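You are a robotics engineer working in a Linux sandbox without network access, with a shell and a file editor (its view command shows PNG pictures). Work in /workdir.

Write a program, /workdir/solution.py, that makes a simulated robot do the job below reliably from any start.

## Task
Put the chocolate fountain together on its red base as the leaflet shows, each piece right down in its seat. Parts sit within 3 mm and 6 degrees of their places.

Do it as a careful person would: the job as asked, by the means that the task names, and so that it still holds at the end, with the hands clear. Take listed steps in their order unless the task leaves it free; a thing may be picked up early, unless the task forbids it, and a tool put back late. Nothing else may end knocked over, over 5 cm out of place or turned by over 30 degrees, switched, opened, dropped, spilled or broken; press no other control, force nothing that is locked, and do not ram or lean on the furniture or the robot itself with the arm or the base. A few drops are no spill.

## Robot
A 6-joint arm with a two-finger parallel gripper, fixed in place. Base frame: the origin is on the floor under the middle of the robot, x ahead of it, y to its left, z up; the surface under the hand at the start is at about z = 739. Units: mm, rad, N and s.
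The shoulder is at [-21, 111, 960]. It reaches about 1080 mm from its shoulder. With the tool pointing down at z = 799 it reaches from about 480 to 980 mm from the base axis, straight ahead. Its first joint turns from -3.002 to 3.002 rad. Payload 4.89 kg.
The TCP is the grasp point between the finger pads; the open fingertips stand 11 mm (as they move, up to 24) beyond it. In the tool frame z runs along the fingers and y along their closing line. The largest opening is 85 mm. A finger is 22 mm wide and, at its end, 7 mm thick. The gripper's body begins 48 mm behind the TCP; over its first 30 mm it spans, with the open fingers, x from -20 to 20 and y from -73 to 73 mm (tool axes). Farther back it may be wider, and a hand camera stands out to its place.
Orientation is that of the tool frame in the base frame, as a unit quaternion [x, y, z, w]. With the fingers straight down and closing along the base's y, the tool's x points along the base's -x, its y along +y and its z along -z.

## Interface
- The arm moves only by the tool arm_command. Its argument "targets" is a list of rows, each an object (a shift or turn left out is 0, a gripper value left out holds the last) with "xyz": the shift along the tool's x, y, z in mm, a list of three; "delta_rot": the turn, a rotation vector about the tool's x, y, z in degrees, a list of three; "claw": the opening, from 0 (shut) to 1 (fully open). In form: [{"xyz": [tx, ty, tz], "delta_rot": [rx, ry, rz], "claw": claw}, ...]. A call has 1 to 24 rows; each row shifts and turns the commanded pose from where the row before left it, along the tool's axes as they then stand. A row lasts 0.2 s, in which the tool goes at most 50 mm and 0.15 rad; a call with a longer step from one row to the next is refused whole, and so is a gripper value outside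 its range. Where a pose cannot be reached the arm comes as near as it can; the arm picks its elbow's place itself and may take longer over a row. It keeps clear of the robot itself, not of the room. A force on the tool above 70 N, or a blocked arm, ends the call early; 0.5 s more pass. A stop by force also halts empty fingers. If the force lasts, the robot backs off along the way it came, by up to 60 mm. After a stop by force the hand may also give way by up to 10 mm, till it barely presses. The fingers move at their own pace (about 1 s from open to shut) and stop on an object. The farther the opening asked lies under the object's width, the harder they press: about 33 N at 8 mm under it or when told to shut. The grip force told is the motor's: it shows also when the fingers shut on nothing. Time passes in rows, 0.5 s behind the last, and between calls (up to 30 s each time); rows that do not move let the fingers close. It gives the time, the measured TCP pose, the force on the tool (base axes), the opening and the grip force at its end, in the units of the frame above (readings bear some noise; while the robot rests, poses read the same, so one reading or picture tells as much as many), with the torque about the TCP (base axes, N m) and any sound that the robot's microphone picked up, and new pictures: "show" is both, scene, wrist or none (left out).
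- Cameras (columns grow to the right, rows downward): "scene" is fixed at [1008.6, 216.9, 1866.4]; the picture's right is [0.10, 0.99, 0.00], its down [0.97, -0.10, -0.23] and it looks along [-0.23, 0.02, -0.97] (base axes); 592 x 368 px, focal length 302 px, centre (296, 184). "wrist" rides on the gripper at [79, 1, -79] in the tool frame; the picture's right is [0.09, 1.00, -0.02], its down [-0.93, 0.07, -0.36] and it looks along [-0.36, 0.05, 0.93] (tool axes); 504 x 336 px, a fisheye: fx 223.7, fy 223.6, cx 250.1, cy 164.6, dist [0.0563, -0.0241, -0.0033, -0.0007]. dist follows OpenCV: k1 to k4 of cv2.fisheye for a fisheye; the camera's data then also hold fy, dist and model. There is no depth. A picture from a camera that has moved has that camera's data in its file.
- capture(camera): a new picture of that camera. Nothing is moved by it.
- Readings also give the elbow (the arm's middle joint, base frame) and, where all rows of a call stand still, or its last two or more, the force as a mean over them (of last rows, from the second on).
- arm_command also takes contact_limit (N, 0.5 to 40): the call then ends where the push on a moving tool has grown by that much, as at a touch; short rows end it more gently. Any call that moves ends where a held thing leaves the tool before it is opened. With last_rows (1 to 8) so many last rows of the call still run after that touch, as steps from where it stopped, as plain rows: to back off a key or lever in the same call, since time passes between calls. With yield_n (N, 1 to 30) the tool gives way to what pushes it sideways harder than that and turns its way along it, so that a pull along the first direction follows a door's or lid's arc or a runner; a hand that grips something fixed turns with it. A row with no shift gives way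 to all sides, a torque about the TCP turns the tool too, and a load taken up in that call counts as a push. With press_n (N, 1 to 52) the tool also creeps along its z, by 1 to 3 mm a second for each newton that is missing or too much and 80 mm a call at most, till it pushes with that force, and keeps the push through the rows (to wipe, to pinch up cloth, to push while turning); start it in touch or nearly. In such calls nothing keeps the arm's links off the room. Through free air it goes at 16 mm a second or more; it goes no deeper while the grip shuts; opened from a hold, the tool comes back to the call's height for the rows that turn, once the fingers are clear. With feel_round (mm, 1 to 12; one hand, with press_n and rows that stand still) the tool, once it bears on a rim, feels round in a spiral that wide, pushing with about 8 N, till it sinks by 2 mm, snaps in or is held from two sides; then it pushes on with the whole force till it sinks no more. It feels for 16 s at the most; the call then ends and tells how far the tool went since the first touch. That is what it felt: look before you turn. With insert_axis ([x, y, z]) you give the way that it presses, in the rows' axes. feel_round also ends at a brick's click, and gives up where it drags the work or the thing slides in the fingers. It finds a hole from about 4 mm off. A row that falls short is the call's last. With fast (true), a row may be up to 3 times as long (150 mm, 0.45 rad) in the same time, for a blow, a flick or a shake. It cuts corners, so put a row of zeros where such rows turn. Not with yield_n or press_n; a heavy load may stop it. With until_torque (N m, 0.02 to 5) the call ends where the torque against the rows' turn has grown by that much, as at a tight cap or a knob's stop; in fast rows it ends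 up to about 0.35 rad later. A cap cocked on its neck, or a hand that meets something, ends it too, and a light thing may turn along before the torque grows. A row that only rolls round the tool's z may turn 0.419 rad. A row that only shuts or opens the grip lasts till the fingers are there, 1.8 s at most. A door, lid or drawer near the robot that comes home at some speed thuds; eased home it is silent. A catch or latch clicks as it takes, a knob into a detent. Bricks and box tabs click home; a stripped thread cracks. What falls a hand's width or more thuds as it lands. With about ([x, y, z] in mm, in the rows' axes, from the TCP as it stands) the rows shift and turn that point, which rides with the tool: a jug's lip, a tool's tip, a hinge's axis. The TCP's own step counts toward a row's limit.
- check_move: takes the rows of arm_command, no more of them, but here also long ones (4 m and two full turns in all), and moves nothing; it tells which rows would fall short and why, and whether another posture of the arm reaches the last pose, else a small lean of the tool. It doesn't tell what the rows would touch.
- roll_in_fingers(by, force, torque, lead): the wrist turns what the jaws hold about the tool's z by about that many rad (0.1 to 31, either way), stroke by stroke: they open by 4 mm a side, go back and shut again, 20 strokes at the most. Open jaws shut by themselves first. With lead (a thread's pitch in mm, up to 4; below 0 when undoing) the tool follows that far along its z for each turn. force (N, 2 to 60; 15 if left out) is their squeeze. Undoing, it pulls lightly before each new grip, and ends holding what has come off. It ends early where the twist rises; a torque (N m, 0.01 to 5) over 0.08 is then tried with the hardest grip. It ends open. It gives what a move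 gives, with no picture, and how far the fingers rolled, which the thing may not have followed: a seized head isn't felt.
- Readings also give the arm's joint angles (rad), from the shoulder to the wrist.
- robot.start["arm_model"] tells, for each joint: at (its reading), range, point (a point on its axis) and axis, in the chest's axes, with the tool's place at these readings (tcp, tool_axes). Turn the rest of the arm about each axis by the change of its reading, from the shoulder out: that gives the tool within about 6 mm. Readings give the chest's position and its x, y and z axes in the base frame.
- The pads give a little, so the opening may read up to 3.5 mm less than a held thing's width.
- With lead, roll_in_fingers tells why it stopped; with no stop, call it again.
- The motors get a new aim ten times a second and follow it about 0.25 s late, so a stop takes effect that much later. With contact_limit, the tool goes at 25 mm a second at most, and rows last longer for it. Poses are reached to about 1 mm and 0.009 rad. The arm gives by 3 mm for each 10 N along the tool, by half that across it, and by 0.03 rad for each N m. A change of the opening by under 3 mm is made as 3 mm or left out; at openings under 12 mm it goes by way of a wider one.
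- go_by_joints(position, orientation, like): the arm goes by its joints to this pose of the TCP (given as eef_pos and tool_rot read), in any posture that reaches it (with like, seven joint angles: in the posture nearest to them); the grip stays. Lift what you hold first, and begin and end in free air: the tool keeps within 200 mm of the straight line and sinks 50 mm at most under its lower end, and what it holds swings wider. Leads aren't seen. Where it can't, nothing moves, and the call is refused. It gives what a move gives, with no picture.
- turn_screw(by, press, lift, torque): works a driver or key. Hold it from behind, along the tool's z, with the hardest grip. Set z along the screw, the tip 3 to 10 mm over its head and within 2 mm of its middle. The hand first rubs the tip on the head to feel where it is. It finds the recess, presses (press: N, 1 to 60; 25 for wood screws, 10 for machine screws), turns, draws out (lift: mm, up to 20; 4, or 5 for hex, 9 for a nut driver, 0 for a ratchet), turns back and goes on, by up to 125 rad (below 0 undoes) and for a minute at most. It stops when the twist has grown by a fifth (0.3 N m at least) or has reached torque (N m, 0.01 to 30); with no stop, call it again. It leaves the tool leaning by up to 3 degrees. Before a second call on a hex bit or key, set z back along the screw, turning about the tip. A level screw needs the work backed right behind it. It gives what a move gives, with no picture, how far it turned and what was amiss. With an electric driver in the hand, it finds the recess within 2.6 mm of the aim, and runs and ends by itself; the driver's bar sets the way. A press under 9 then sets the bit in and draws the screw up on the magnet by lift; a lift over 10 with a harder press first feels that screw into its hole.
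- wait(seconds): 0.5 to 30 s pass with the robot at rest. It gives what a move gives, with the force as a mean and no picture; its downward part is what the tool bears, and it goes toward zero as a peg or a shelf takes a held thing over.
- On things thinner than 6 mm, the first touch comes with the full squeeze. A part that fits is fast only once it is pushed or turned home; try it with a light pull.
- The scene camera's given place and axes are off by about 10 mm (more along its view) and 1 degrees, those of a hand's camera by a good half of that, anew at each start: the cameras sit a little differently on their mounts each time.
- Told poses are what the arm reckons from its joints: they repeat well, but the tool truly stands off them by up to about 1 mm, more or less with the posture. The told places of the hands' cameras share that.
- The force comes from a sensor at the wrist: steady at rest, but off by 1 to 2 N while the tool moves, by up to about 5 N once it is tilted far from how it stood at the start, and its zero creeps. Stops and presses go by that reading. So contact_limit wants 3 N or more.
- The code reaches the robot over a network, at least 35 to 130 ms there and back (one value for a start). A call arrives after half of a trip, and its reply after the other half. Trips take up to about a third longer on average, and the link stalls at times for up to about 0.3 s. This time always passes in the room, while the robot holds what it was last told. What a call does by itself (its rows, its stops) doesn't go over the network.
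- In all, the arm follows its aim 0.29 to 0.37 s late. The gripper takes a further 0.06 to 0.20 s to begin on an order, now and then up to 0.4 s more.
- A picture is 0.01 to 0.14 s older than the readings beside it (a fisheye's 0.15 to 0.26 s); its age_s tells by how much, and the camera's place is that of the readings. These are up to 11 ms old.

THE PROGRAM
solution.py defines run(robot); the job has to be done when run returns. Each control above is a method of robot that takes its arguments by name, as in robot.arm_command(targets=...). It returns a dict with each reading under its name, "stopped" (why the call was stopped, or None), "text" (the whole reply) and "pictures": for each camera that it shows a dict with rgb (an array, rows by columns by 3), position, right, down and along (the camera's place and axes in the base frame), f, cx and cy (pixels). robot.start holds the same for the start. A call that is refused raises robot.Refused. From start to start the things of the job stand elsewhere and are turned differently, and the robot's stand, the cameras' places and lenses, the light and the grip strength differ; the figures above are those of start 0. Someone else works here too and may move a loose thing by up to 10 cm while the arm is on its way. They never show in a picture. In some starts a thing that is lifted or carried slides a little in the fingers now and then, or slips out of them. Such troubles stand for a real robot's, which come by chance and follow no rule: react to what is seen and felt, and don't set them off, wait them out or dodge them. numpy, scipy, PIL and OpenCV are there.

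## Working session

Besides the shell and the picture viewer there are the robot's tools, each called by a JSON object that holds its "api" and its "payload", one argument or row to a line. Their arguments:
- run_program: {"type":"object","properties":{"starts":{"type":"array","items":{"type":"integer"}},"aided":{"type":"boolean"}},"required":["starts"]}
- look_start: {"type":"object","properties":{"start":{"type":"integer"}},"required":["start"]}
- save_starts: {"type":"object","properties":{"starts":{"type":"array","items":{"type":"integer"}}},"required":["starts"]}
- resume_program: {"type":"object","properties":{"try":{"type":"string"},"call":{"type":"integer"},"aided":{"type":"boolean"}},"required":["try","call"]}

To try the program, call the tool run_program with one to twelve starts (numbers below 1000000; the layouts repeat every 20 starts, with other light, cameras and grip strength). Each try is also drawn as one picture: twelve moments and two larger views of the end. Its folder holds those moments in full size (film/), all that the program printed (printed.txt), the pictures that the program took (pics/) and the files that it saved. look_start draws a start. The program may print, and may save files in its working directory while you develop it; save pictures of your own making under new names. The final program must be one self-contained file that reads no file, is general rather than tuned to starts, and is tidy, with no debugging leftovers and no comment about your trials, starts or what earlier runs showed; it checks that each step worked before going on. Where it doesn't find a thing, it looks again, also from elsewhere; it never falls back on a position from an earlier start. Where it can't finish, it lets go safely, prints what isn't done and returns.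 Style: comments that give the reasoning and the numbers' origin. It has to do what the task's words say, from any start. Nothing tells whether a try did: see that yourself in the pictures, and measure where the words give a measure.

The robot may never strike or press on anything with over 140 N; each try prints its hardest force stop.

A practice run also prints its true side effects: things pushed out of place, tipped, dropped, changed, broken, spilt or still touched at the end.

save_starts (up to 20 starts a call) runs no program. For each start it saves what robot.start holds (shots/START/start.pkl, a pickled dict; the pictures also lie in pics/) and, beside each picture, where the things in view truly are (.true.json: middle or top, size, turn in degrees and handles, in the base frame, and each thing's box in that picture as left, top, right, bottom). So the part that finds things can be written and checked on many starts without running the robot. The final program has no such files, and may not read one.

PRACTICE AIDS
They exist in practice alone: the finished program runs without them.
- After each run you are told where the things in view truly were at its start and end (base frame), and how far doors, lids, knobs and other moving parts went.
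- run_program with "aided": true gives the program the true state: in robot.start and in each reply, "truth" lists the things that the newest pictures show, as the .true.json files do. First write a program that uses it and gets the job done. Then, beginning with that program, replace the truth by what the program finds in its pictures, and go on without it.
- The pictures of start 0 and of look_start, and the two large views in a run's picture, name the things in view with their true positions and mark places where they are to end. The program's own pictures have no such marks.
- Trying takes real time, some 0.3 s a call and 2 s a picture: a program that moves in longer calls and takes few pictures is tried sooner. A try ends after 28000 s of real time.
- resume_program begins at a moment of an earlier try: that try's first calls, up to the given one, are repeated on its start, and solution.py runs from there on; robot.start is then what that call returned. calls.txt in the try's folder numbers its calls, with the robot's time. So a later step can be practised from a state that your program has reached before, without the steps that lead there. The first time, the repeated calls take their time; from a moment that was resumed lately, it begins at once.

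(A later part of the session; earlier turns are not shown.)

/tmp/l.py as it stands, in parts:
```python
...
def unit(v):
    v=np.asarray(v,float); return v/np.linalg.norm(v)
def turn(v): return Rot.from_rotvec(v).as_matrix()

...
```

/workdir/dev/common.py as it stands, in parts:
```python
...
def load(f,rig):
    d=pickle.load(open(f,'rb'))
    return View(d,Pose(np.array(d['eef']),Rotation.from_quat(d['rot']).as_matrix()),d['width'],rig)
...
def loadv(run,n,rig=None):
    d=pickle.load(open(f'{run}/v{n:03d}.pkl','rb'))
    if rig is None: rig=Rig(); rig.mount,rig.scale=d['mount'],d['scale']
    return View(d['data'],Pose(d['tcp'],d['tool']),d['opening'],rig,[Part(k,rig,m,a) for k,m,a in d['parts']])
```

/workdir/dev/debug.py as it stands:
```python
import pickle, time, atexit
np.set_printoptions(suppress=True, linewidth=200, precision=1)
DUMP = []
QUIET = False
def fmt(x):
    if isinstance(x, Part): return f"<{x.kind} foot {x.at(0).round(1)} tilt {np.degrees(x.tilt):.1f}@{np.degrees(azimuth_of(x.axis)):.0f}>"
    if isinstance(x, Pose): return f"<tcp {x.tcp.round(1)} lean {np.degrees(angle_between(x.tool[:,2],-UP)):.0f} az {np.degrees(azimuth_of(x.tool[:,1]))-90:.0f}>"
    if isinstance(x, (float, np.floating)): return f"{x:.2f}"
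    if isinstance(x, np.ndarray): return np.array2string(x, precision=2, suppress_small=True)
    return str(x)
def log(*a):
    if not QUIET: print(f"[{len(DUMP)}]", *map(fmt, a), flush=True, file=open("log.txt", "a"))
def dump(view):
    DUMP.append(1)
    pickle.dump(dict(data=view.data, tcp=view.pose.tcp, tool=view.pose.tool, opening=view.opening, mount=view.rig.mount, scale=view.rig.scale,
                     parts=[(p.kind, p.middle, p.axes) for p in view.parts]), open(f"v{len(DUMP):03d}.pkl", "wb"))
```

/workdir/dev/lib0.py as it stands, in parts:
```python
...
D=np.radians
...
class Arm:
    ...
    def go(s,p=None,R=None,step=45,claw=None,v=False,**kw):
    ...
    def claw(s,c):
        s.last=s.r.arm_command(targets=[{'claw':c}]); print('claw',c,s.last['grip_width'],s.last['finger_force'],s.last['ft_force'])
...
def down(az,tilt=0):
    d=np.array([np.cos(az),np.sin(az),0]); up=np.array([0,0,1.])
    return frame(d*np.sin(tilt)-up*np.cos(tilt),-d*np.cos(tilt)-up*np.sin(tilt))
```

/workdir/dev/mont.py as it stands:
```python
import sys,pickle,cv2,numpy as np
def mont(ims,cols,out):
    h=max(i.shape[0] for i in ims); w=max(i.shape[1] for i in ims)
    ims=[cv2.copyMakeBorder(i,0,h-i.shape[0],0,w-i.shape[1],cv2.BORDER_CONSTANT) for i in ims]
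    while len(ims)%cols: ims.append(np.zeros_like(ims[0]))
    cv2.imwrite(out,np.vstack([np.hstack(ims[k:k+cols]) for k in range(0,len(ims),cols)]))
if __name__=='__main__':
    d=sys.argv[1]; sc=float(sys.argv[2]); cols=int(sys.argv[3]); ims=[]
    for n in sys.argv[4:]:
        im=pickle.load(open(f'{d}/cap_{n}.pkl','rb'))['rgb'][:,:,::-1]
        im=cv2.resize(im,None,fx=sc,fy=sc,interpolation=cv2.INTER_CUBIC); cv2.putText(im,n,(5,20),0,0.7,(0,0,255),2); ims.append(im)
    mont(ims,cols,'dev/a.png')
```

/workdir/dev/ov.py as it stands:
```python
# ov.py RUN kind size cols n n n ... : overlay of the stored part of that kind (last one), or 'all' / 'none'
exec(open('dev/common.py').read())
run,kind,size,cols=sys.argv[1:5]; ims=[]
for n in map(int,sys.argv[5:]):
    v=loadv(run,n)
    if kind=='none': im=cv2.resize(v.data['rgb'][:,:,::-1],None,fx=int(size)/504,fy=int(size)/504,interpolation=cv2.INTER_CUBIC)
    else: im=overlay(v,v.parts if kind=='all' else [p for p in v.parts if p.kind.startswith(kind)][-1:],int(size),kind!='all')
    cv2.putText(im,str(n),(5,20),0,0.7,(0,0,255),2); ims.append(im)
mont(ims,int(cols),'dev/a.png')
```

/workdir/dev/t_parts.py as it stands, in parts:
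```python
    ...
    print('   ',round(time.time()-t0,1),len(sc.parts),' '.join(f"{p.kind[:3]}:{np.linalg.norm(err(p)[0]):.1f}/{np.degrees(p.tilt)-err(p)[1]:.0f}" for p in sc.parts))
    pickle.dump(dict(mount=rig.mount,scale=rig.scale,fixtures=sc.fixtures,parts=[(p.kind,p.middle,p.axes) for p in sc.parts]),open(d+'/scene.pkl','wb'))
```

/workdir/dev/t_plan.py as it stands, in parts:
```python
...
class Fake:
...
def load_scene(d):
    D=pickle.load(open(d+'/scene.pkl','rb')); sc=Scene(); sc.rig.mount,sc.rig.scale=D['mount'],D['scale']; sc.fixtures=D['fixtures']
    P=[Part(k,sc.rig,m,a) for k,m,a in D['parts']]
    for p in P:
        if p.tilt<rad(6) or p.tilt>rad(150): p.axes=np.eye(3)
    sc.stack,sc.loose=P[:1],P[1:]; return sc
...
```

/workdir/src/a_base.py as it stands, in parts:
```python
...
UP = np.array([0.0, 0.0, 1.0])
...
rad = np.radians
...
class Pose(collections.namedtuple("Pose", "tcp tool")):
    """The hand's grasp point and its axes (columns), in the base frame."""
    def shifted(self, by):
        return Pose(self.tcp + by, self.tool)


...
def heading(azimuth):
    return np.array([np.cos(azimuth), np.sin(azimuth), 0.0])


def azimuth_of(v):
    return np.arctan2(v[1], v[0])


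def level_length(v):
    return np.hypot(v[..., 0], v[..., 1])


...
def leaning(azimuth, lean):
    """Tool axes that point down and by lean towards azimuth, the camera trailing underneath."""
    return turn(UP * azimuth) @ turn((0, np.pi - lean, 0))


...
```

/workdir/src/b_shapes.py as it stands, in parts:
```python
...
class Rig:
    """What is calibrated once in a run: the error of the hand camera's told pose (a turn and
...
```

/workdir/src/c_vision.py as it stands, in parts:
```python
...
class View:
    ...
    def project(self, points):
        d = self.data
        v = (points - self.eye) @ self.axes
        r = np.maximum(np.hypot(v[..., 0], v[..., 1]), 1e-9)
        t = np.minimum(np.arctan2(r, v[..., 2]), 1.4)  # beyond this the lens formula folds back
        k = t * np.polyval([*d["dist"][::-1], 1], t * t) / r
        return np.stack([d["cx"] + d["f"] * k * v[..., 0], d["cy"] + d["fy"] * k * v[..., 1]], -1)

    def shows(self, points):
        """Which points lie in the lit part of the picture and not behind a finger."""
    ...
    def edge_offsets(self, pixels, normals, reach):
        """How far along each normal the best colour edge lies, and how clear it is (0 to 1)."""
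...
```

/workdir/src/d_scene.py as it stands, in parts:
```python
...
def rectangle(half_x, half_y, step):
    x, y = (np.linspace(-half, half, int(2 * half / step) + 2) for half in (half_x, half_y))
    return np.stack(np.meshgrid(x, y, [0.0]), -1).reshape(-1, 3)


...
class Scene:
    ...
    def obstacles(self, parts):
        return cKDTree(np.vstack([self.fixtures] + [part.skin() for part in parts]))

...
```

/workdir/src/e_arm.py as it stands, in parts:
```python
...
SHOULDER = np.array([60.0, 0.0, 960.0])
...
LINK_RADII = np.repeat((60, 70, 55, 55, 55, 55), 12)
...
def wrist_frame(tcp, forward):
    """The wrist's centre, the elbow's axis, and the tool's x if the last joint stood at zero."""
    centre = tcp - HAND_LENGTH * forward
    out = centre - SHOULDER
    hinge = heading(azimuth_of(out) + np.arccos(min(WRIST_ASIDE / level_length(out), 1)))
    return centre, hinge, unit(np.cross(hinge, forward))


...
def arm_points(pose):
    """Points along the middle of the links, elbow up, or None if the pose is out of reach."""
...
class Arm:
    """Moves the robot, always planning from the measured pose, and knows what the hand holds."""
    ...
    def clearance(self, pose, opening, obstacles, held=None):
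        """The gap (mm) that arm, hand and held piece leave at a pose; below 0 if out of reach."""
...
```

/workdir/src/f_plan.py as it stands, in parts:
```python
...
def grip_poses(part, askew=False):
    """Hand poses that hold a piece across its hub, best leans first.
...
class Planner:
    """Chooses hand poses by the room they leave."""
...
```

View /workdir/runs/014_start12/film.png

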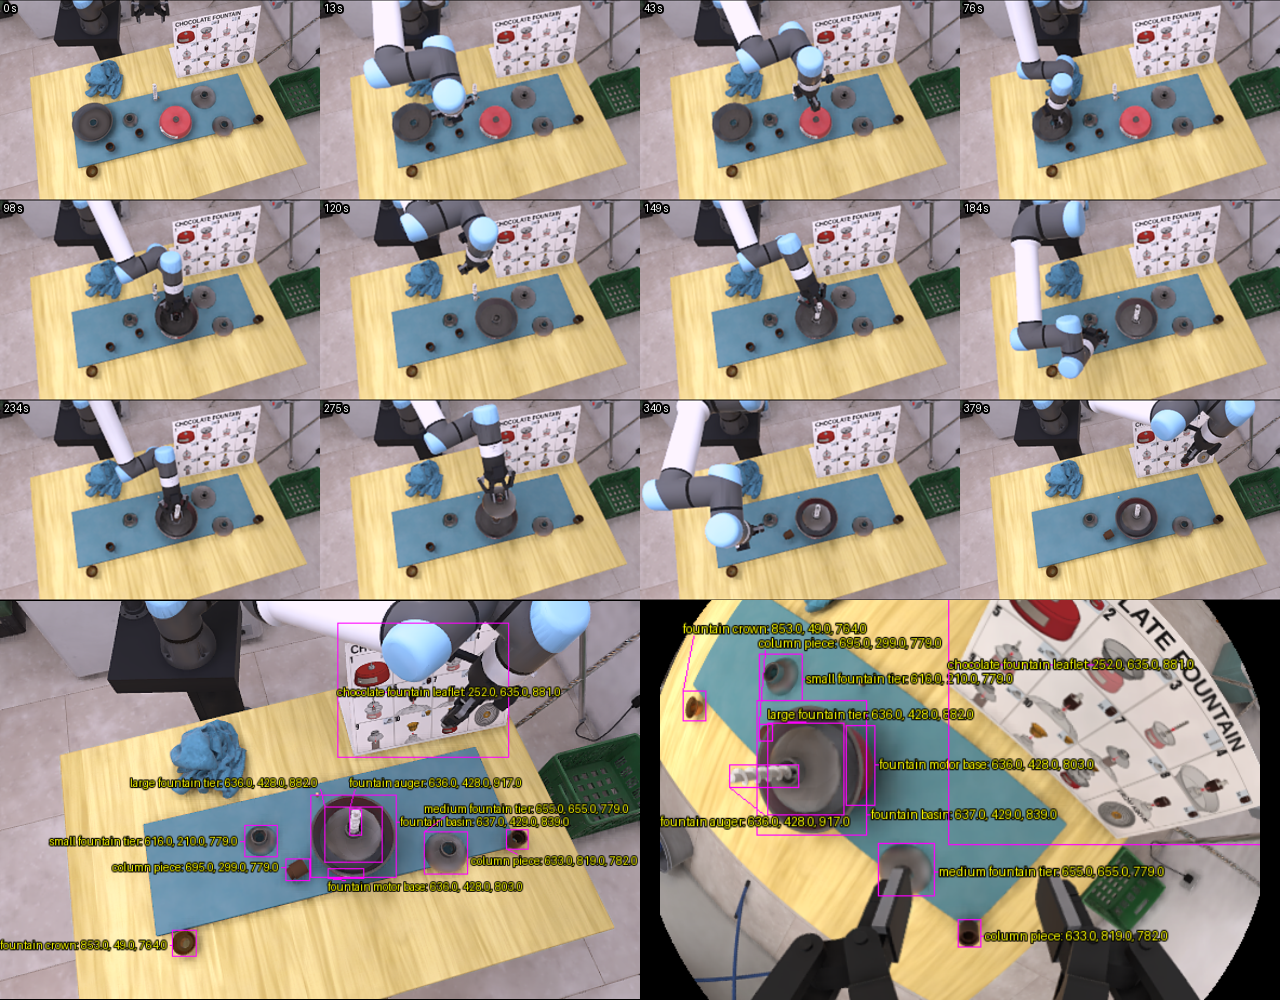

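```bash
cd /workdir && cat > dev/t1.py <<'E'
exec(open('dev/common.py').read())
src=open('dev/t_plan.py').read().split('for d in sys.argv')[0]; exec(src)
d='runs/014_start11'
sc=load_scene(d); arm=Arm(Fake(pickle.load(open(d+'/start.pkl','rb'))),sc); pl=Planner(arm,sc)
p=[p for p in sc.loose if level_length(p.middle)>1050][0]
print(fmt(p))
ob=sc.obstacles([q for q in sc.parts if q is not p])
for g in grip_poses(p):
    az=(np.degrees(azimuth_of(g.tool[:,1])-azimuth_of(g.tcp))-90+180)%360-180
    if abs(az)<50:
        c,h,b=wrist_frame(g.tcp,g.tool[:,2]); sp=np.linalg.norm(c+100*b-134*h-SHOULDER)
        print(fmt(g),round(az),round(sp),[round(arm.clearance(g.shifted(UP*l),60,ob)) for l in (0,35,70)])
for lean in (0,20,30,42,48,55,62,70):
    out=[]
    for a in (-30,-15,0,15,30,45):
        r=900
        while arm_points(Pose(np.array([r,0,776.]),leaning(rad(a),rad(lean)))) is not None: r+=2
        out.append(r)
    print(lean,out)
E
python3 dev/t1.py
```

```text
<column piece foot [1020.2  311.8  738.2] tilt 0.0@0>
<tcp [1012.2  311.8  776.4] lean 42 az 0> -17 767 [-32, -12, 7]
<tcp [1012.5  309.7  776.4] lean 42 az 15> -2 758 [-21, -2, 16]
<tcp [1013.3  307.8  776.4] lean 42 az 30> 13 759 [-15, 2, 21]
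<tcp [1014.6  306.1  776.4] lean 42 az 45> 28 771 [-19, 1, 17]
<tcp [1016.2  304.8  776.4] lean 42 az 60> 43 792 [-43, -23, -5]
<tcp [1013.3  315.8  776.4] lean 42 az -30> -47 811 [-1, -1, -1]
<tcp [1012.5  313.9  776.4] lean 42 az -15> -32 785 [-44, -32, -11]
<tcp [1013.5  311.8  777.1] lean 34 az 0> -17 783 [-27, -11, 7]
<tcp [1013.8  310.1  777.1] lean 34 az 15> -2 775 [-18, -1, 17]
<tcp [1014.4  308.4  777.1] lean 34 az 30> 13 777 [-15, 2, 19]
<tcp [1015.5  307.   777.1] lean 34 az 45> 28 787 [-24, -5, 12]
<tcp [1016.9  306.   777.1] lean 34 az 60> 43 806 [-1, -1, -1]
<tcp [1014.4  315.1  777.1] lean 34 az -30> -47 821 [-1, -1, -1]
<tcp [1013.8  313.5  777.1] lean 34 az -15> -32 798 [-41, -30, -14]
<tcp [1015.   311.8  777.4] lean 26 az 0> -17 804 [-46, -29, -1]
<tcp [1015.2  310.4  777.4] lean 26 az 15> -2 798 [-35, -17, -1]
<tcp [1015.7  309.2  777.4] lean 26 az 30> 13 800 [-35, -18, -6]
<tcp [1016.5  308.1  777.4] lean 26 az 45> 28 808 [-1, -1, -1]
<tcp [1017.6  307.2  777.4] lean 26 az 60> 43 824 [-1, -1, -1]
<tcp [1015.7  314.4  777.4] lean 26 az -30> -47 835 [-1, -1, -1]
<tcp [1015.2  313.2  777.4] lean 26 az -15> -32 816 [-1, -1, -1]
<tcp [1017.5  311.8  776.8] lean 13 az 0> -17 849 [-1, -1, -1]
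<tcp [1017.6  311.1  776.8] lean 13 az 15> -2 846 [-1, -1, -1]
<tcp [1017.9  310.4  776.8] lean 13 az 30> 13 847 [-1, -1, -1]
<tcp [1018.3  309.9  776.8] lean 13 az 45> 28 852 [-1, -1, -1]
<tcp [1018.9  309.5  776.8] lean 13 az 60> 43 860 [-1, -1, -1]
<tcp [1017.9  313.1  776.8] lean 13 az -30> -47 865 [-1, -1, -1]
<tcp [1017.6  312.5  776.8] lean 13 az -15> -32 855 [-1, -1, -1]
<tcp [1020.2  311.8  774.9] lean 0 az 0> -17 902 [-1, -1, -1]
<tcp [1020.2  311.8  774.9] lean 0 az 15> -2 902 [-1, -1, -1]
<tcp [1020.2  311.8  774.9] lean 0 az 30> 13 902 [-1, -1, -1]
<tcp [1020.2  311.8  774.9] lean 0 az 45> 28 902 [-1, -1, -1]
<tcp [1020.2  311.8  774.9] lean 0 az 60> 43 902 [-1, -1, -1]
<tcp [1020.2  311.8  774.9] lean 0 az -30> -47 902 [-1, -1, -1]
<tcp [1020.2  311.8  774.9] lean 0 az -15> -32 902 [-1, -1, -1]
0 [974, 974, 974, 974, 974, 974]
20 [1042, 1050, 1052, 1050, 1042, 1030]
30 [1068, 1078, 1084, 1080, 1070, 1054]
42 [1088, 1104, 1110, 1106, 1094, 1074]
48 [1094, 1110, 1118, 1114, 1102, 1080]
55 [1094, 1114, 1122, 1118, 1104, 1082]
62 [1092, 1112, 1122, 1118, 1102, 1080]
70 [1080, 1106, 1114, 1110, 1090, 900]
```

View /workdir/runs/014_start11/film.png

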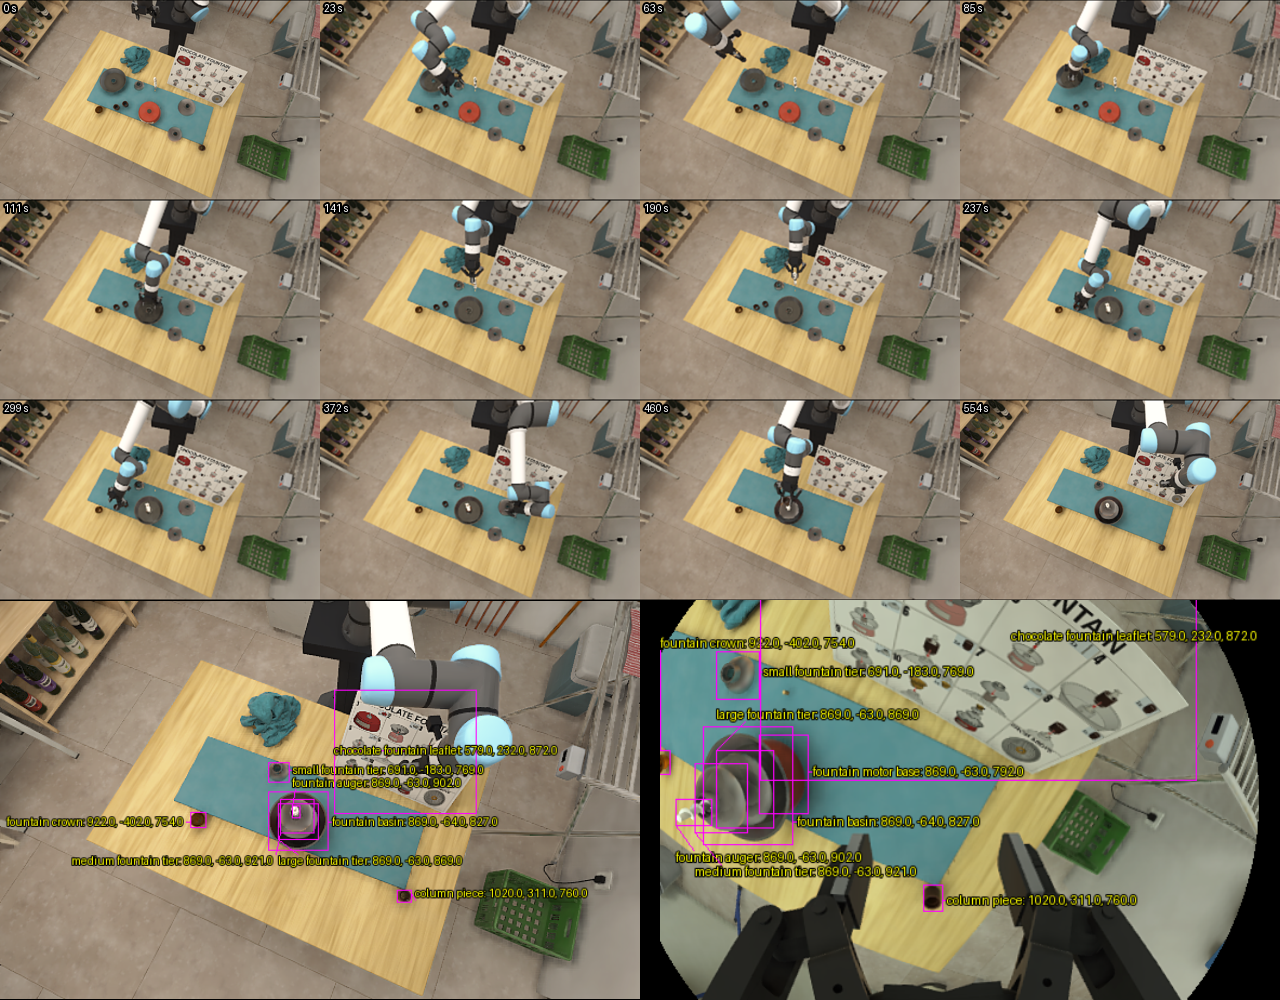

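```bash
cd /workdir && cat >> dev/t1.py <<'E'
print('leaflet',sc.fixtures[:700].min(0),sc.fixtures[:700].max(0))
g=list(grip_poses(p))[2]
L=arm_points(g); dd,ii=ob.query(L)
for k in range(6):
    j=12*k+np.argmin(dd[12*k:12*k+12]); print(k,L[j],ob.data[ii[j]],dd[j]-LINK_RADII[j])
st=pickle.load(open(d+'/start.pkl','rb')); print(st['arm_model'])
E
python3 dev/t1.py | tail -9; python3 - <<'E'
import json,glob
for s in range(20):
    f=glob.glob(f'/workdir/shots/{s}/pics/*scene*.true.json')[0]; T=json.load(open(f))
    if s==11: print(T)
E
```

```text
70 [1080, 1106, 1114, 1110, 1090, 900]
leaflet [493.25  -4.92 734.87] [ 731.72  457.   1014.77]
0 [ 451.1   183.12 1074.79] [ 525.41  170.81 1014.77] 36.31389566015996
1 [ 466.61   45.99 1074.79] [ 496.47   42.02 1014.77] -2.843518075830218
2 [ 529.31   53.08 1041.66] [ 499.68   56.33 1014.77] -14.856042951731212
3 [800.98 177.77 892.55] [793.58 175.51 786.55] 51.27882509636069
4 [781.09 216.41 879.82] [779.18 193.57 786.55] 41.0399589860548
5 [925.2  256.92 889.33] [966.27 147.63 785.54] 101.22148386170068
{'at': [-0.74421, -0.25534, 0.0, 1.87379, 1.61652, 1.57132, -0.74491], 'range': [[-2.96706, 2.96706], [-1.65806, 1.95477], [0.0, 0.0], [0.03491, 2.86234], [-1.15192, 4.76475], [-2.96706, 2.96706], [-3.05433, 3.05433]], 'point': [[60.0, 0.0, 0.0], [153.5, 101.5, 0.0], [153.5, 101.5, 0.0], [-14.3, 77.9, 411.2], [273.8, -187.3, 392.6], [359.8, -93.9, 392.6], [433.2, -161.6, 292.4]], 'axis': [[0.0, 0.0, 1.0], [0.6773, 0.7357, 0.0], [0.0, 0.0, 0.0], [0.6773, 0.7357, 0.0], [-0.6773, -0.7357, 0.0], [-0.7357, 0.6773, 0.0018], [-0.0016, 0.0008, -1.0]], 'slides': [False, False, False, False, False, False, False], 'tcp': [433.0, -161.4, 150.4], 'tool_axes': [[-1.0, -0.0007, 0.0016], [-0.0007, 1.0, 0.0008], [-0.0016, 0.0008, -1.0]]}
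{'time_s': 0.0, 'things': [{'name': 'fountain motor base', 'centre': [869.0, -63.0, 792.0], 'size': [153.0, 153.0, 82.0], 'yaw': 86.0, 'tilt': 0, 'foot_top_z': [751.0, 833.0], 'box': [256, 187, 298, 229]}, {'name': 'fountain basin', 'centre': [700.0, -365.0, 770.0], 'size': [182.0, 182.0, 38.0], 'yaw': -163.0, 'tilt': 0, 'foot_top_z': [751.0, 789.0], 'box': [184, 125, 233, 170]}, {'name': 'fountain auger', 'centre': [679.0, -65.0, 835.0], 'size': [19.0, 19.0, 169.0], 'yaw': -19.0, 'tilt': 0, 'foot_top_z': [751.0, 919.0], 'box': [284, 142, 290, 163]}, {'name': 'column piece', 'centre': [848.0, -235.0, 772.0], 'size': [37.0, 37.0, 42.0], 'yaw': -114.0, 'tilt': 0, 'foot_top_z': [751.0, 793.0], 'box': [226, 186, 238, 198]}, {'name': 'large fountain tier', 'centre': [776.0, 176.0, 769.0], 'size': [123.0, 123.0, 37.0], 'yaw': 116.0, 'tilt': 0, 'foot_top_z': [751.0, 787.0], 'box': [329, 182, 362, 214]}, {'name': 'column piece', 'centre': [1020.0, 311.0, 760.0], 'size': [37.0, 37.0, 42.0], 'yaw': -11.0, 'tilt': 0, 'foot_top_z': [739.0, 781.0], 'box': [367, 267, 380, 278]}, {'name': 'medium fountain tier', 'centre': [971.0, 129.0, 769.0], 'size': [99.0, 99.0, 37.0], 'yaw': -102.0, 'tilt': 0, 'foot_top_z': [751.0, 787.0], 'box': [310, 233, 338, 262]}, {'name': 'column piece', 'centre': [882.0, -287.0, 772.0], 'size': [37.0, 37.0, 42.0], 'yaw': -146.0, 'tilt': 0, 'foot_top_z': [751.0, 793.0], 'box': [209, 192, 222, 204]}, {'name': 'small fountain tier', 'centre': [691.0, -183.0, 769.0], 'size': [75.0, 75.0, 37.0], 'yaw': -159.0, 'tilt': 0, 'foot_top_z': [751.0, 787.0], 'box': [248, 149, 267, 167]}, {'name': 'fountain crown', 'centre': [922.0, -402.0, 754.0], 'size': [52.0, 52.0, 31.0], 'yaw': 132.0, 'tilt': 0, 'foot_top_z': [739.0, 770.0], 'box': [176, 195, 190, 209]}, {'name': 'teal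 t-shirt', 'centre': [484.0, -258.0, 772.0], 'corners': [[418.0, -166.0, 741.0], [399.0, -290.0, 742.0], [513.0, -377.0, 740.0], [602.0, -241.0, 747.0]], 'top_z': 850.0, 'own_corners': [[460.0, -243.0, 773.0], [474.0, -291.0, 740.0], [520.0, -203.0, 740.0], [513.0, -377.0, 740.0]], 'lies_open': 0.18, 'neck': [528.0, -289.0, 741.0], 'box': [222, 84, 278, 135]}]}
```

```bash
cd /workdir && tail -3 runs/014_start11/calls.txt; cat runs/014_start11/printed.txt; awk '/capture/{n++} n>=30&&n<=31{print}' runs/014_start11/calls.txt | head -8; awk '/capture/{n++} n>=72&&n<=73{print}' runs/014_start12/calls.txt | head -8; ls runs/014_start11/film; python3 - <<'E'
import cv2
im=cv2.imread(sorted(__import__('glob').glob('runs/014_start12/film/*'))[7]); print(im.shape)
E
```

```text
375 551.1 s wait
376 551.2 s capture
377 553.8 s arm_command
Trouble: the auger slipped out of the fingers.
Trouble: the column piece slipped out of the fingers.
Trouble: the hand cannot get at the column piece.
done 7
91 138.9 s capture
92 140.6 s arm_command
93 142.3 s arm_command
94 143.5 s arm_command
95 146.5 s arm_command
96 147.6 s wait
97 147.7 s capture
98 149.6 s arm_command
224 331.5 s capture
225 333.5 s arm_command
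226 335.1 s arm_command
227 336.2 s arm_command
228 340.3 s arm_command
229 341.4 s wait
230 341.4 s capture
231 344.0 s arm_command
00_0s.png
01_23s.png
02_63s.png
03_85s.png
04_111s.png
05_141s.png
06_190s.png
07_237s.png
08_299s.png
09_372s.png
10_460s.png
11_554s.png
(400, 640, 3)
```

```bash
cd /workdir && cat > dev/e6.py <<'E'
def run(robot):
    a=Arm(robot)
    a.claw(0.7)
    R=down(D(34),D(42))
    a.go([800,300,1090],down(D(30),D(20)))
    az=D(20.5); d=np.array([np.cos(az),np.sin(az),0])
    a.go(d*1040+[0,0,900],R)
    for r,z in ((1040,830),(1040,776),(1050,776),(1059,776),(1065,776),(1070,776),(1075,776),(1080,776),(1085,776),(1090,776)):
        a.go(d*r+[0,0,z],R,step=8,v=True)
        print('   ',r,a.last['elbow'],a.last.get('sound'))
        if np.linalg.norm(a.p-d*r-[0,0,z])>3 or a.last['stopped']: print(a.last['text'][:300]); break
        if r in (1040,1059,1080): robot.capture(camera='scene')
    robot.capture(camera='scene')
E
cat dev/lib0.py dev/e6.py > solution.py
```

```text
(no output)
```

{"api": "resume_program", "payload": {
  "try": "014_start11",
  "call": 377
}}

```text
start 11: the program ran to its end; ended at 565 s after 14 calls; force stops 0; side effects: cf leaflet is still touched; picture: runs/015_start11/film.png
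truly, at the start (base frame, mm): fountain motor base middle [869.0, -63.0, 792.0], turned 86.0 degrees; fountain basin middle [700.0, -365.0, 770.0], turned -163.0 degrees; fountain auger middle [679.0, -65.0, 835.0], turned -19.0 degrees; column piece middle [848.0, -235.0, 772.0], turned -114.0 degrees; large fountain tier middle [776.0, 176.0, 769.0], turned 116.0 degrees; column piece middle [1020.0, 311.0, 760.0], turned -11.0 degrees; medium fountain tier middle [971.0, 129.0, 769.0], turned -102.0 degrees; column piece middle [882.0, -287.0, 772.0], turned -146.0 degrees; small fountain tier middle [691.0, -183.0, 769.0], turned -159.0 degrees; fountain crown middle [922.0, -402.0, 754.0], turned 132.0 degrees; teal t-shirt middle [484.0, -258.0, 772.0], its own corners (two of the hem, then the upper outer ends) [[460.0, -243.0, 773.0], [474.0, -291.0, 740.0], [520.0, -203.0, 740.0], [513.0, -377.0, 740.0]], the middle of its top edge [528.0, -289.0, 741.0], 18% lying open
truly, at the end (base frame, mm): fountain basin middle [869.0, -64.0, 827.0], turned -91.0 degrees; fountain auger middle [869.0, -63.0, 902.0], turned -42.0 degrees; large fountain tier middle [869.0, -63.0, 869.0], turned -143.0 degrees; column piece middle [1020.0, 311.0, 760.0], turned -11.0 degrees; medium fountain tier middle [869.0, -63.0, 921.0], turned -107.0 degrees; small fountain tier middle [691.0, -183.0, 769.0], turned -159.0 degrees; fountain crown middle [922.0, -402.0, 754.0], turned 132.0 degrees; chocolate fountain leaflet middle [579.0, 232.0, 872.0], turned 77.0 degrees
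claw 0.7 58.4 0.0 [0.1, 0.3, -1.0]
go [974.1 364.2 830. ] err [ 0.26  0.18 -0.4 ] [ 0.17 -0.39  0.27] F [-0.4, 1.5, -0.6] w 58.4 t 561.4
    1040 [444.0, 74.0, 1127.0] None
go [974.1 364.2 776. ] err [-0.24 -0.12  0.3 ] [ 0.07  0.26 -0.31] F [0.1, 1.1, -0.6] w 58.4 t 563.9
    1040 [454.9, 77.0, 1095.8] None
go [983.5 367.7 776. ] err [0.29 0.28 3.2 ] [ 0.07 -0.42  0.23] F [-1.2, 1.2, -0.7] w 58.4 t 565.2
    1050 [459.0, 78.0, 1085.0] None
time: 565.2
eef_pos: [983.8, 368.0, 779.2]
tool_rot: [-0.275, 0.891, 0.105, 0.346]
ft_force: [-1.2, 1.2, -0.7]
torque: [-0.12, -0.15, -0.16]
grip_width: 58.4
finger_force: 0.0
joint angles: [0.176, 1.272, 0.0, 0.808, 2.777, 1.293, -0.321]
elbow: [459.0, 78.0, 1085.0]
joints allow a turn about the to
```

```bash
cd /workdir && cat > dev/t2.py <<'E'
exec(open('dev/common.py').read())
P=Pose(np.array([983.8,368.0,779.2]),Rotation.from_quat([-0.275,0.891,0.105,0.346]).as_matrix())
L=arm_points(P)
ax=turn(UP*rad(-13))@turn((0,rad(62),0))
leaf=np.array([579,232,872])+rectangle(148.5,210,2)@ax.T
print(leaf.min(0),leaf.max(0))
T=cKDTree(leaf)
for k in range(6):
    S=np.linspace(L[12*k],L[12*k+11],200); dd,ii=T.query(S); j=dd.argmin(); print(k,L[12*k],L[12*k+11],S[j],leaf[ii[j]],dd[j],j/200)
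E
python3 dev/t2.py; ls runs/015_start11/pics; python3 - <<'E'
import cv2,glob
f=sorted(glob.glob('/workdir/runs/015_start11/pics/*scene.png'))[-1]
im=cv2.imread(f)[40:300,250:450]; cv2.imwrite('/workdir/dev/a.png',cv2.resize(im,None,fx=4,fy=4,interpolation=cv2.INTER_CUBIC))
E
```

```text
[463.83  11.7  740.88] [ 694.17  452.3  1003.12]
0 [ 35.78 135.86 960.  ] [ 435.57  207.12 1085.37] [ 435.57  207.12 1085.37] [ 498.31  192.41 1003.12] 104.48836463847474 0.995
1 [ 430.3   236.66 1085.37] [ 459.79   71.27 1085.37] [ 459.79   71.27 1085.37] [ 469.65   68.28 1003.12] 82.89190809572439 0.995
2 [ 459.79   71.27 1085.37] [796.52 131.29 893.87] [ 507.17   79.71 1058.42] [ 474.13   87.67 1003.12] 64.91112620805968 0.14
3 [799.15 116.53 893.87] [773.01 263.21 893.87] [773.01 263.21 893.87] [626.34 297.68 813.04] 170.97803159384748 0.995
4 [757.89 260.52 881.06] [848.6  276.69 957.94] [757.89 260.52 881.06] [626.82 291.44 809.52] 152.4905406954894 0.0
5 [837.42 269.14 972.71] [898.88 310.65 891.46] [837.42 269.14 972.71] [611.67 321.5  850.  ] 262.2304109503807 0.0
430_scene.json
430_scene.png
433_scene.json
433_scene.png
436_scene.json
436_scene.png
```

View /workdir/dev/a.png

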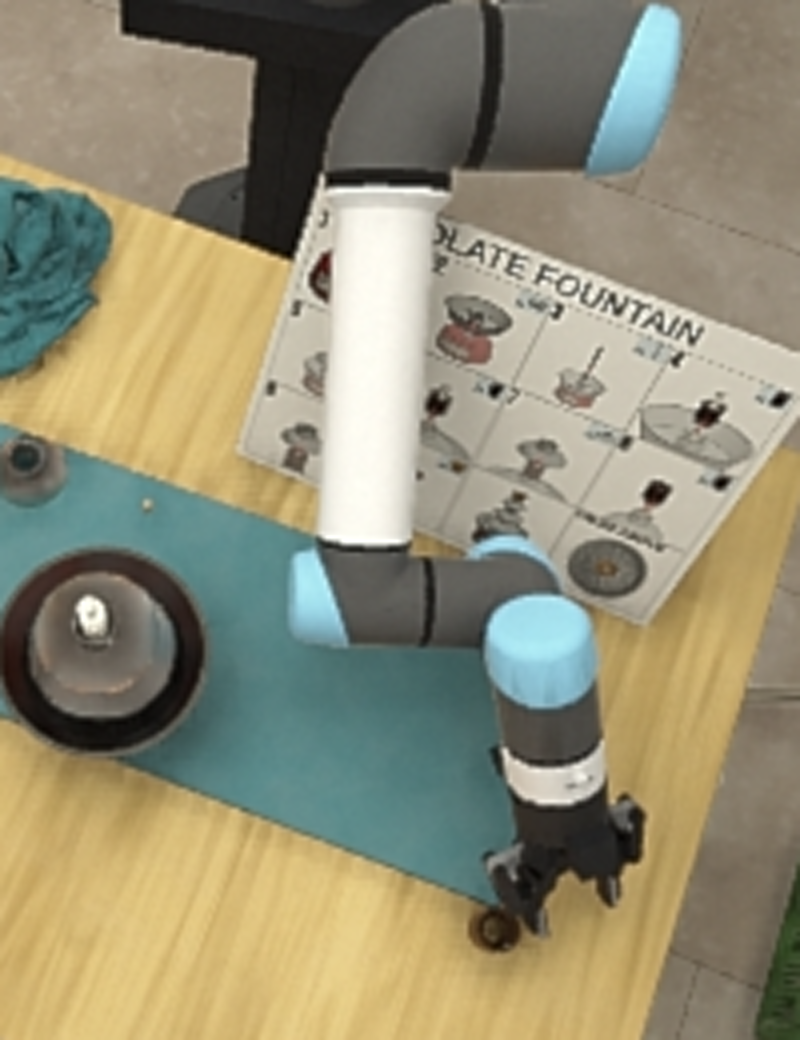

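```bash
cd /workdir && cat > dev/t3.py <<'E'
exec(open('dev/common.py').read())
from scipy.optimize import least_squares
def edges(q):
    m,yaw,lean,hx,hy=q[:3],q[3],q[4],q[5],q[6]
    ax=turn(UP*rad(yaw))@turn((0,rad(lean),0)); t=np.linspace(-.98,.98,50); o=np.ones(50); z=0*o
    P=np.vstack([np.c_[s*hx*o,hy*t,z] for s in(-1,1)]+[np.c_[hx*t,s*hy*o,z] for s in(-1,1)])
    T=np.vstack([np.c_[z,o,z]]*2+[np.c_[o,z,z]]*2)
    return m+P@ax.T,T@ax.T
ims=[]
for d,q in (('runs/014_start11',[579,232,872,-13,62,148.5,210]),('runs/014_start12',[252,635,881,14,62,148.5,210])):
    D=pickle.load(open(d+'/scene.pkl','rb')); rig=Rig(); rig.mount,rig.scale=D['mount'],D['scale']
    n=len(rectangle(158.5,220,15)); F=D['fixtures'][:n]; u,s,vt=np.linalg.svd(F-F.mean(0)); nrm=vt[2]*np.sign(vt[2,0])
    print('est',F.mean(0)-10*nrm,np.degrees(azimuth_of(nrm)),rig.scale)
    q=np.array(q,float); 
    if '12' in d: q[3]=np.degrees(azimuth_of(nrm))
    V=[loadv(d,k,rig) for k in range(1,12)]
    for reach in (10,10,8,6,4,3,2,2):
        obs=[]
        P,T=edges(q)
        for v in V:
            k=v.shows(P)
            if k.sum()<5: continue
            px=v.project(P[k]); al=unit(v.project(P[k]+.1*T[k])-px); N=al[:,::-1]*(1,-1); o,c=v.edge_offsets(px,N,reach); obs.append((v,k,px+o[:,None]*N,N,c))
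        f=lambda q:np.concatenate([((v.project(edges(q)[0][k])-px)*N).sum(1)*c for v,k,px,N,c in obs])
        r=least_squares(f,q,loss='cauchy',f_scale=reach/3); q=r.x
    print(q,np.median(abs(r.fun)),'top',edges(q)[0][:,2].max())
    for v in V[:5]:
        P,T=edges(q); k=v.shows(P)
        if k.sum()>90:
            im=v.data['rgb'][:,:,::-1].copy()
            for p in v.project(P[k]): cv2.circle(im,tuple(np.rint(p).astype(int)),0,(0,0,255),-1)
            ims.append(im)
mont(ims[:6],3,'dev/a.png')
E
python3 dev/t3.py
```

```text
est [605.48 227.98 870.13] -12.666666666666671 1.0178767999606573
[588.94 235.95 864.69 -11.93  65.84 153.52 213.54] 0.4428908959264921 top 1004.7548278514147
est [283.07 635.5  880.91] 11.000000000000005 1.0615002272498437
[263.78 639.84 871.18  11.42  64.68 157.18 215.29] 0.40400003288637354 top 1013.2642729187447
```

View /workdir/dev/a.png

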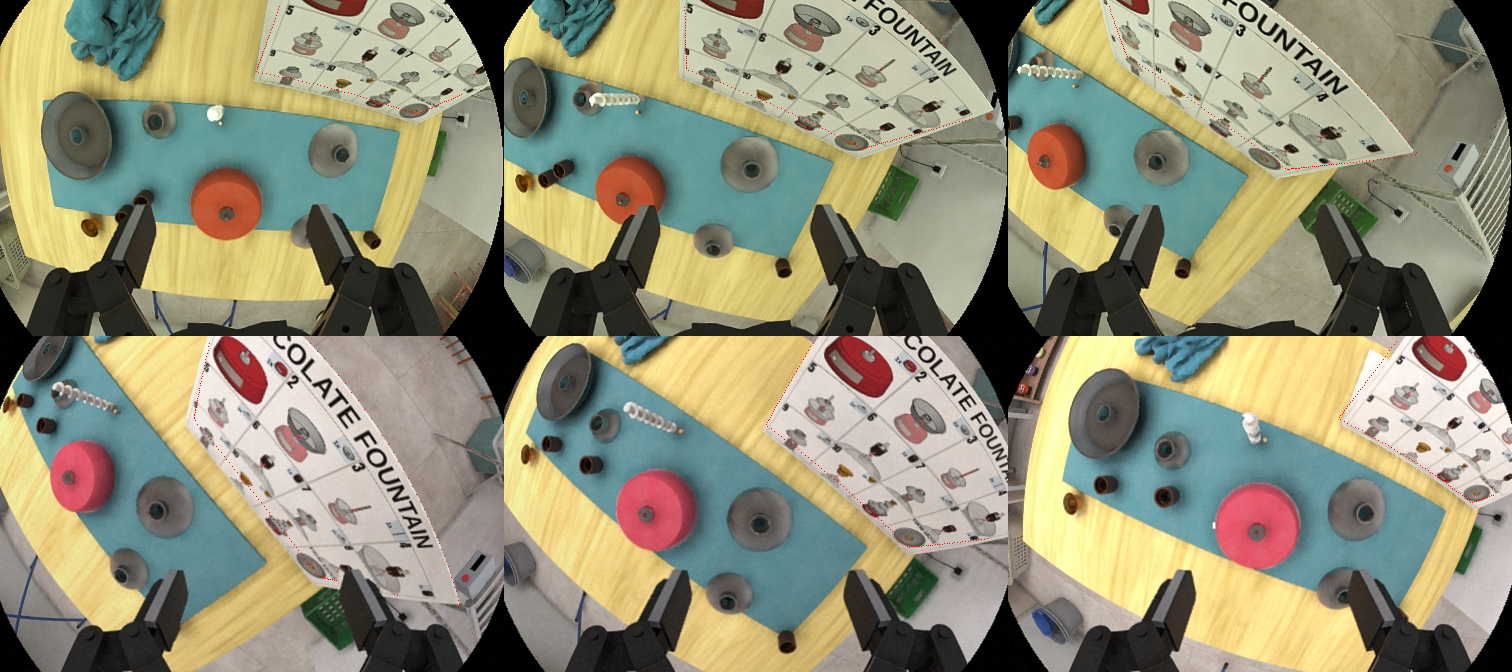

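```bash
cd /workdir && sed -i 's/\[579,232,872,-13/[605,228,870,-13/; s/\[252,635,881,14/[283,635,881,14/' dev/t3.py && python3 dev/t3.py
```

```text
est [605.48 227.98 870.13] -12.666666666666671 1.0178767999606573
[601.32 227.05 871.56 -12.7   60.12 146.76 209.84] 0.10615013257878887 top 998.8204231053833
est [283.07 635.5  880.91] 11.000000000000005 1.0615002272498437
[276.48 640.45 878.9   11.36  59.58 144.74 210.62] 0.10682864838995579 top 1003.71672519722
```

View /workdir/dev/a.png

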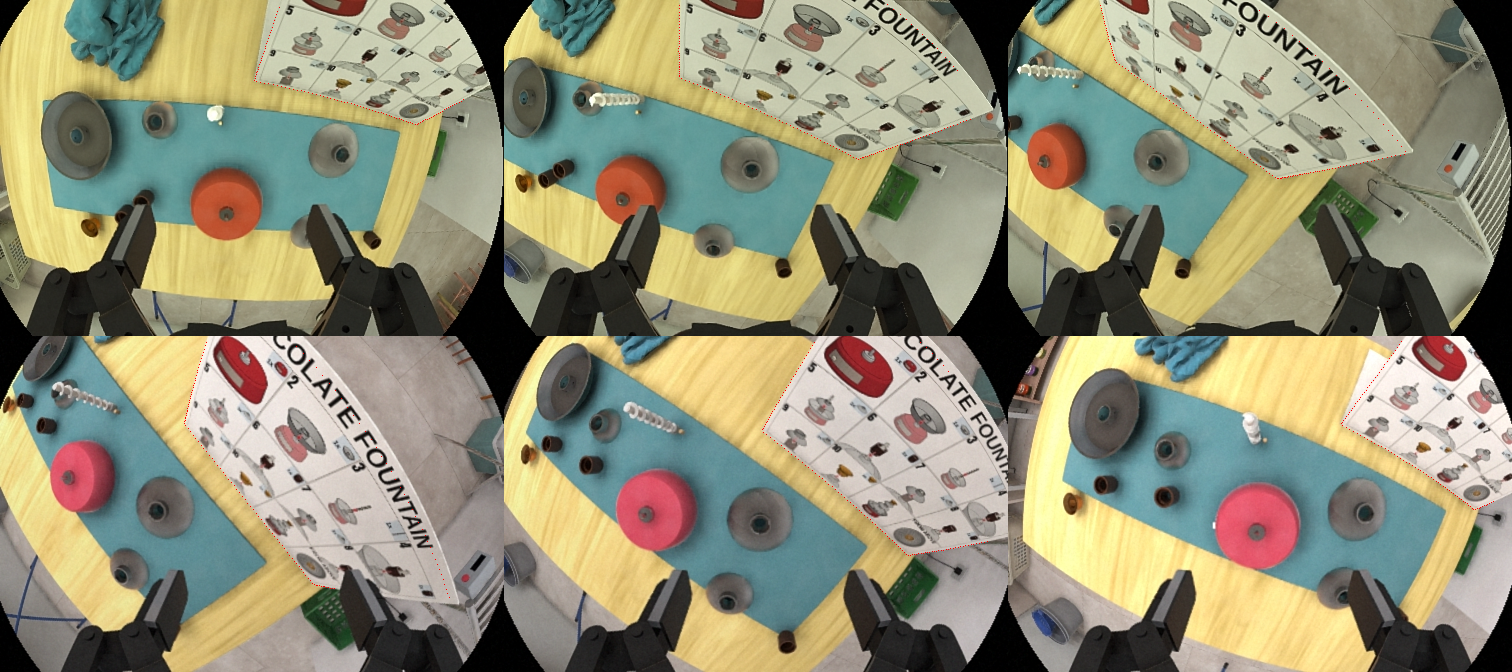

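```bash
cd /workdir && cat > dev/t2.py <<'E'
exec(open('dev/common.py').read())
P=Pose(np.array([983.8,368.0,779.2]),Rotation.from_quat([-0.275,0.891,0.105,0.346]).as_matrix())
ax=turn(UP*rad(-12.7))@turn((0,rad(60),0))
leaf=np.array([601,227,872])+rectangle(148.5,210,2)@ax.T
T=cKDTree(leaf)
def dist(P,v=False):
    L=arm_points(P)
    if L is None: return -1
    out=[]
    for k in range(3):
        S=np.linspace(L[12*k],L[12*k+11],200); dd,ii=T.query(S); j=dd.argmin(); out.append(dd[j])
        if v: print(k,S[j],leaf[ii[j]],dd[j],j/200)
    return out[2]
dist(P,True)
for back,up in ((0,0),(6,4),(12,7),(14,9)):
  print(back,up)
  for lean in (26,34,38,42,46,52):
    row=[]
    for az in (15,22,30,38,45):
        tool=leaning(rad(az),rad(lean)); l=rad(lean)
        pt=np.array([1020.2,311.8,739+1.018*13.5+11*(np.cos(l)+np.sin(l))+up])-back*heading(rad(az))
        row.append(round(dist(Pose(pt-12*tool[:,2],tool))))
    print('  ',lean,row)
E
python3 dev/t2.py
```

```text
0 [ 435.57  207.12 1085.37] [ 516.09  187.98 1000.6 ] 118.47141513883642 0.995
1 [ 459.79   71.27 1085.37] [ 488.53   65.65 1000.6 ] 89.67723814446276 0.995
2 [ 522.4    82.43 1049.76] [ 493.78   88.95 1000.6 ] 57.253913552367756 0.185
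0 0
   26 [36, 37, 36, 29, -1]
   34 [54, 56, 56, 54, 49]
   38 [54, 57, 58, 57, 53]
   42 [52, 55, 57, 56, 54]
   46 [48, 52, 54, 54, 52]
   52 [40, 43, 46, 46, 46]
6 4
   26 [49, 50, 49, 44, 34]
   34 [61, 64, 65, 63, 58]
   38 [61, 64, 65, 64, 61]
   42 [58, 62, 63, 63, 61]
   46 [54, 57, 60, 60, 59]
   52 [45, 49, 51, 52, 53]
12 7
   26 [59, 61, 60, 55, 47]
   34 [68, 70, 71, 70, 66]
   38 [67, 70, 71, 71, 68]
   42 [63, 67, 69, 69, 67]
   46 [58, 62, 65, 65, 65]
   52 [49, 53, 56, 57, 58]
14 9
   26 [63, 64, 64, 59, 52]
   34 [71, 73, 74, 73, 69]
   38 [69, 72, 74, 73, 71]
   42 [65, 69, 71, 71, 70]
   46 [60, 64, 67, 67, 67]
   52 [51, 55, 58, 59, 60]
```

```bash
cd /workdir
grep -n "^\[3[6-9]\]\|^\[4[0-9]\]" runs/014_start10/log.txt | cut -c1-190; python3 dev/ov.py runs/014_start10 col 480 3 39 40 41 42 44 45
```

```text
73:[36] pick <column piece foot [796.2  22.6 758.9] tilt 0.9@-157> <tcp [791.   15.9 796.9] lean 43 az 54> gap 29.07
74:[37]   seen <column piece foot [795.7  22.6 759. ] tilt 0.3@-172>
75:[38]   seen <column piece foot [795.5  22.8 758.9] tilt 0.1@-167>
76:[39]   seen <column piece foot [795.5  22.8 758.9] tilt 0.1@-146>
77:[39]   width 36.30 [-0.7, -1.2, 0.1]
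78:[40]   held 0.73 d [-0.64  0.37  0.66] rot [-0.11 -0.27  0.09] <column piece foot [795.7  23.8 758.9] tilt 0.4@-113> w 36.30 F [-0.84, -1.52, -0.21]
79:[41]   held 0.80 d [ 1.73 -0.36 -2.79] rot [-0.07  2.99  0.06] <column piece foot [793.7  21.  829.7] tilt 2.6@49> w 36.30 F [-1.13, -1.64, -0.82]
80:[42]   held 0.79 d [-0.02  0.16 -0.1 ] rot [-0.06  0.08  0.06] <column piece foot [ 684.1  159.4 1032.2] tilt 0.1@49> w 36.30 F [-0.11, -0.95, -1.62]
81:[42]   stack <base foot [683.9 160.1 758.6] tilt 0.3@-135> 0.00 [0. 0. 0.] 0
82:[42]   stack <basin foot [683.1 159.4 816. ] tilt 0.1@-93> 0.60 [-3.84  0.05  1.99] 90
83:[42]   stack <auger foot [684.1 160.3 824.4] tilt 0.8@-171> 0.91 [-0.71  0.26  1.78] 130
84:[42]  stage 177.64 nudge [0. 0. 0.] 40 arrived True off [  0.19   0.44 177.4 ] push 0.30
85:[43]   held 0.78 d [0.02 0.16 0.09] rot [-0.07  0.01  0.07] <column piece foot [ 683.4  160.1 1010.9] tilt 0.1@-11> w 36.30 F [-0.08, -0.55, -1.1]
86:[43]  stage 162.64 nudge [0. 0. 0.] 40 arrived True off [ -0.34  -0.01 162.72] push 0.50
87:[44]   held 0.76 d [ 0.14 -0.09  0.16] rot [ 0.04 -0.01 -0.04] <column piece foot [682.7 159.3 996.3] tilt 0.1@35> w 36.30 F [-0.04, -0.73, -1.06]
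88:[44]  stage 31 nudge [0. 0. 0.] 40 arrived True off [-0.26  0.2  31.34] push 14.40
89:[45]   held 0.61 d [-2.23 -0.18  1.42] rot [ 0.33 -5.81 -0.3 ] <column piece foot [685.6 159.1 865. ] tilt 5.9@173> w 36.30 F [-1.54, -0.08, 12.81]
90:[45]  stage 14 nudge [0. 0. 0.] 40 arrived True off [ 0.57  0.25 14.01] push 14.50
91:[46]   held 0.54 d [ 0.12 -0.12  0.25] rot [-0.22  0.35  0.18] <column piece foot [683.7 159.5 847.3] tilt 0.1@12> w 36.30 F [-0.09, 0.26, 13.1]
92:[46]   stopped: row 15: the force on the tool changed b <tcp [677.5 160.1 872.4] lean 39 az -7> short [-0.5   0.06 -6.25] F [-0.1, -0.1, 0.8]
93:[46]  stage -5 nudge [0. 0. 0.] 20.30 arrived False off [ 0.35 -0.07  1.23] push 2.40
94:[46]  firm -4.35
95:[47]   held 0.63 d [-2.14  0.44 -3.31] rot [-0.06 -0.41  0.05] <column piece foot [683.  160.  833.1] tilt 0.4@-158> w 36.10 F [-2.27, 1.25, 23.11]
96:[49]   released <column piece foot [683.  160.  833.1] tilt 0.4@-158> -> 0.74 <column piece foot [684.5 159.4 833.1] tilt 0.2@-167>
97:[49] SEATED? column piece [ 1.4   0.   -0.51] [ 1.33 -0.01 -0.51] 0.19 t 233.00
```

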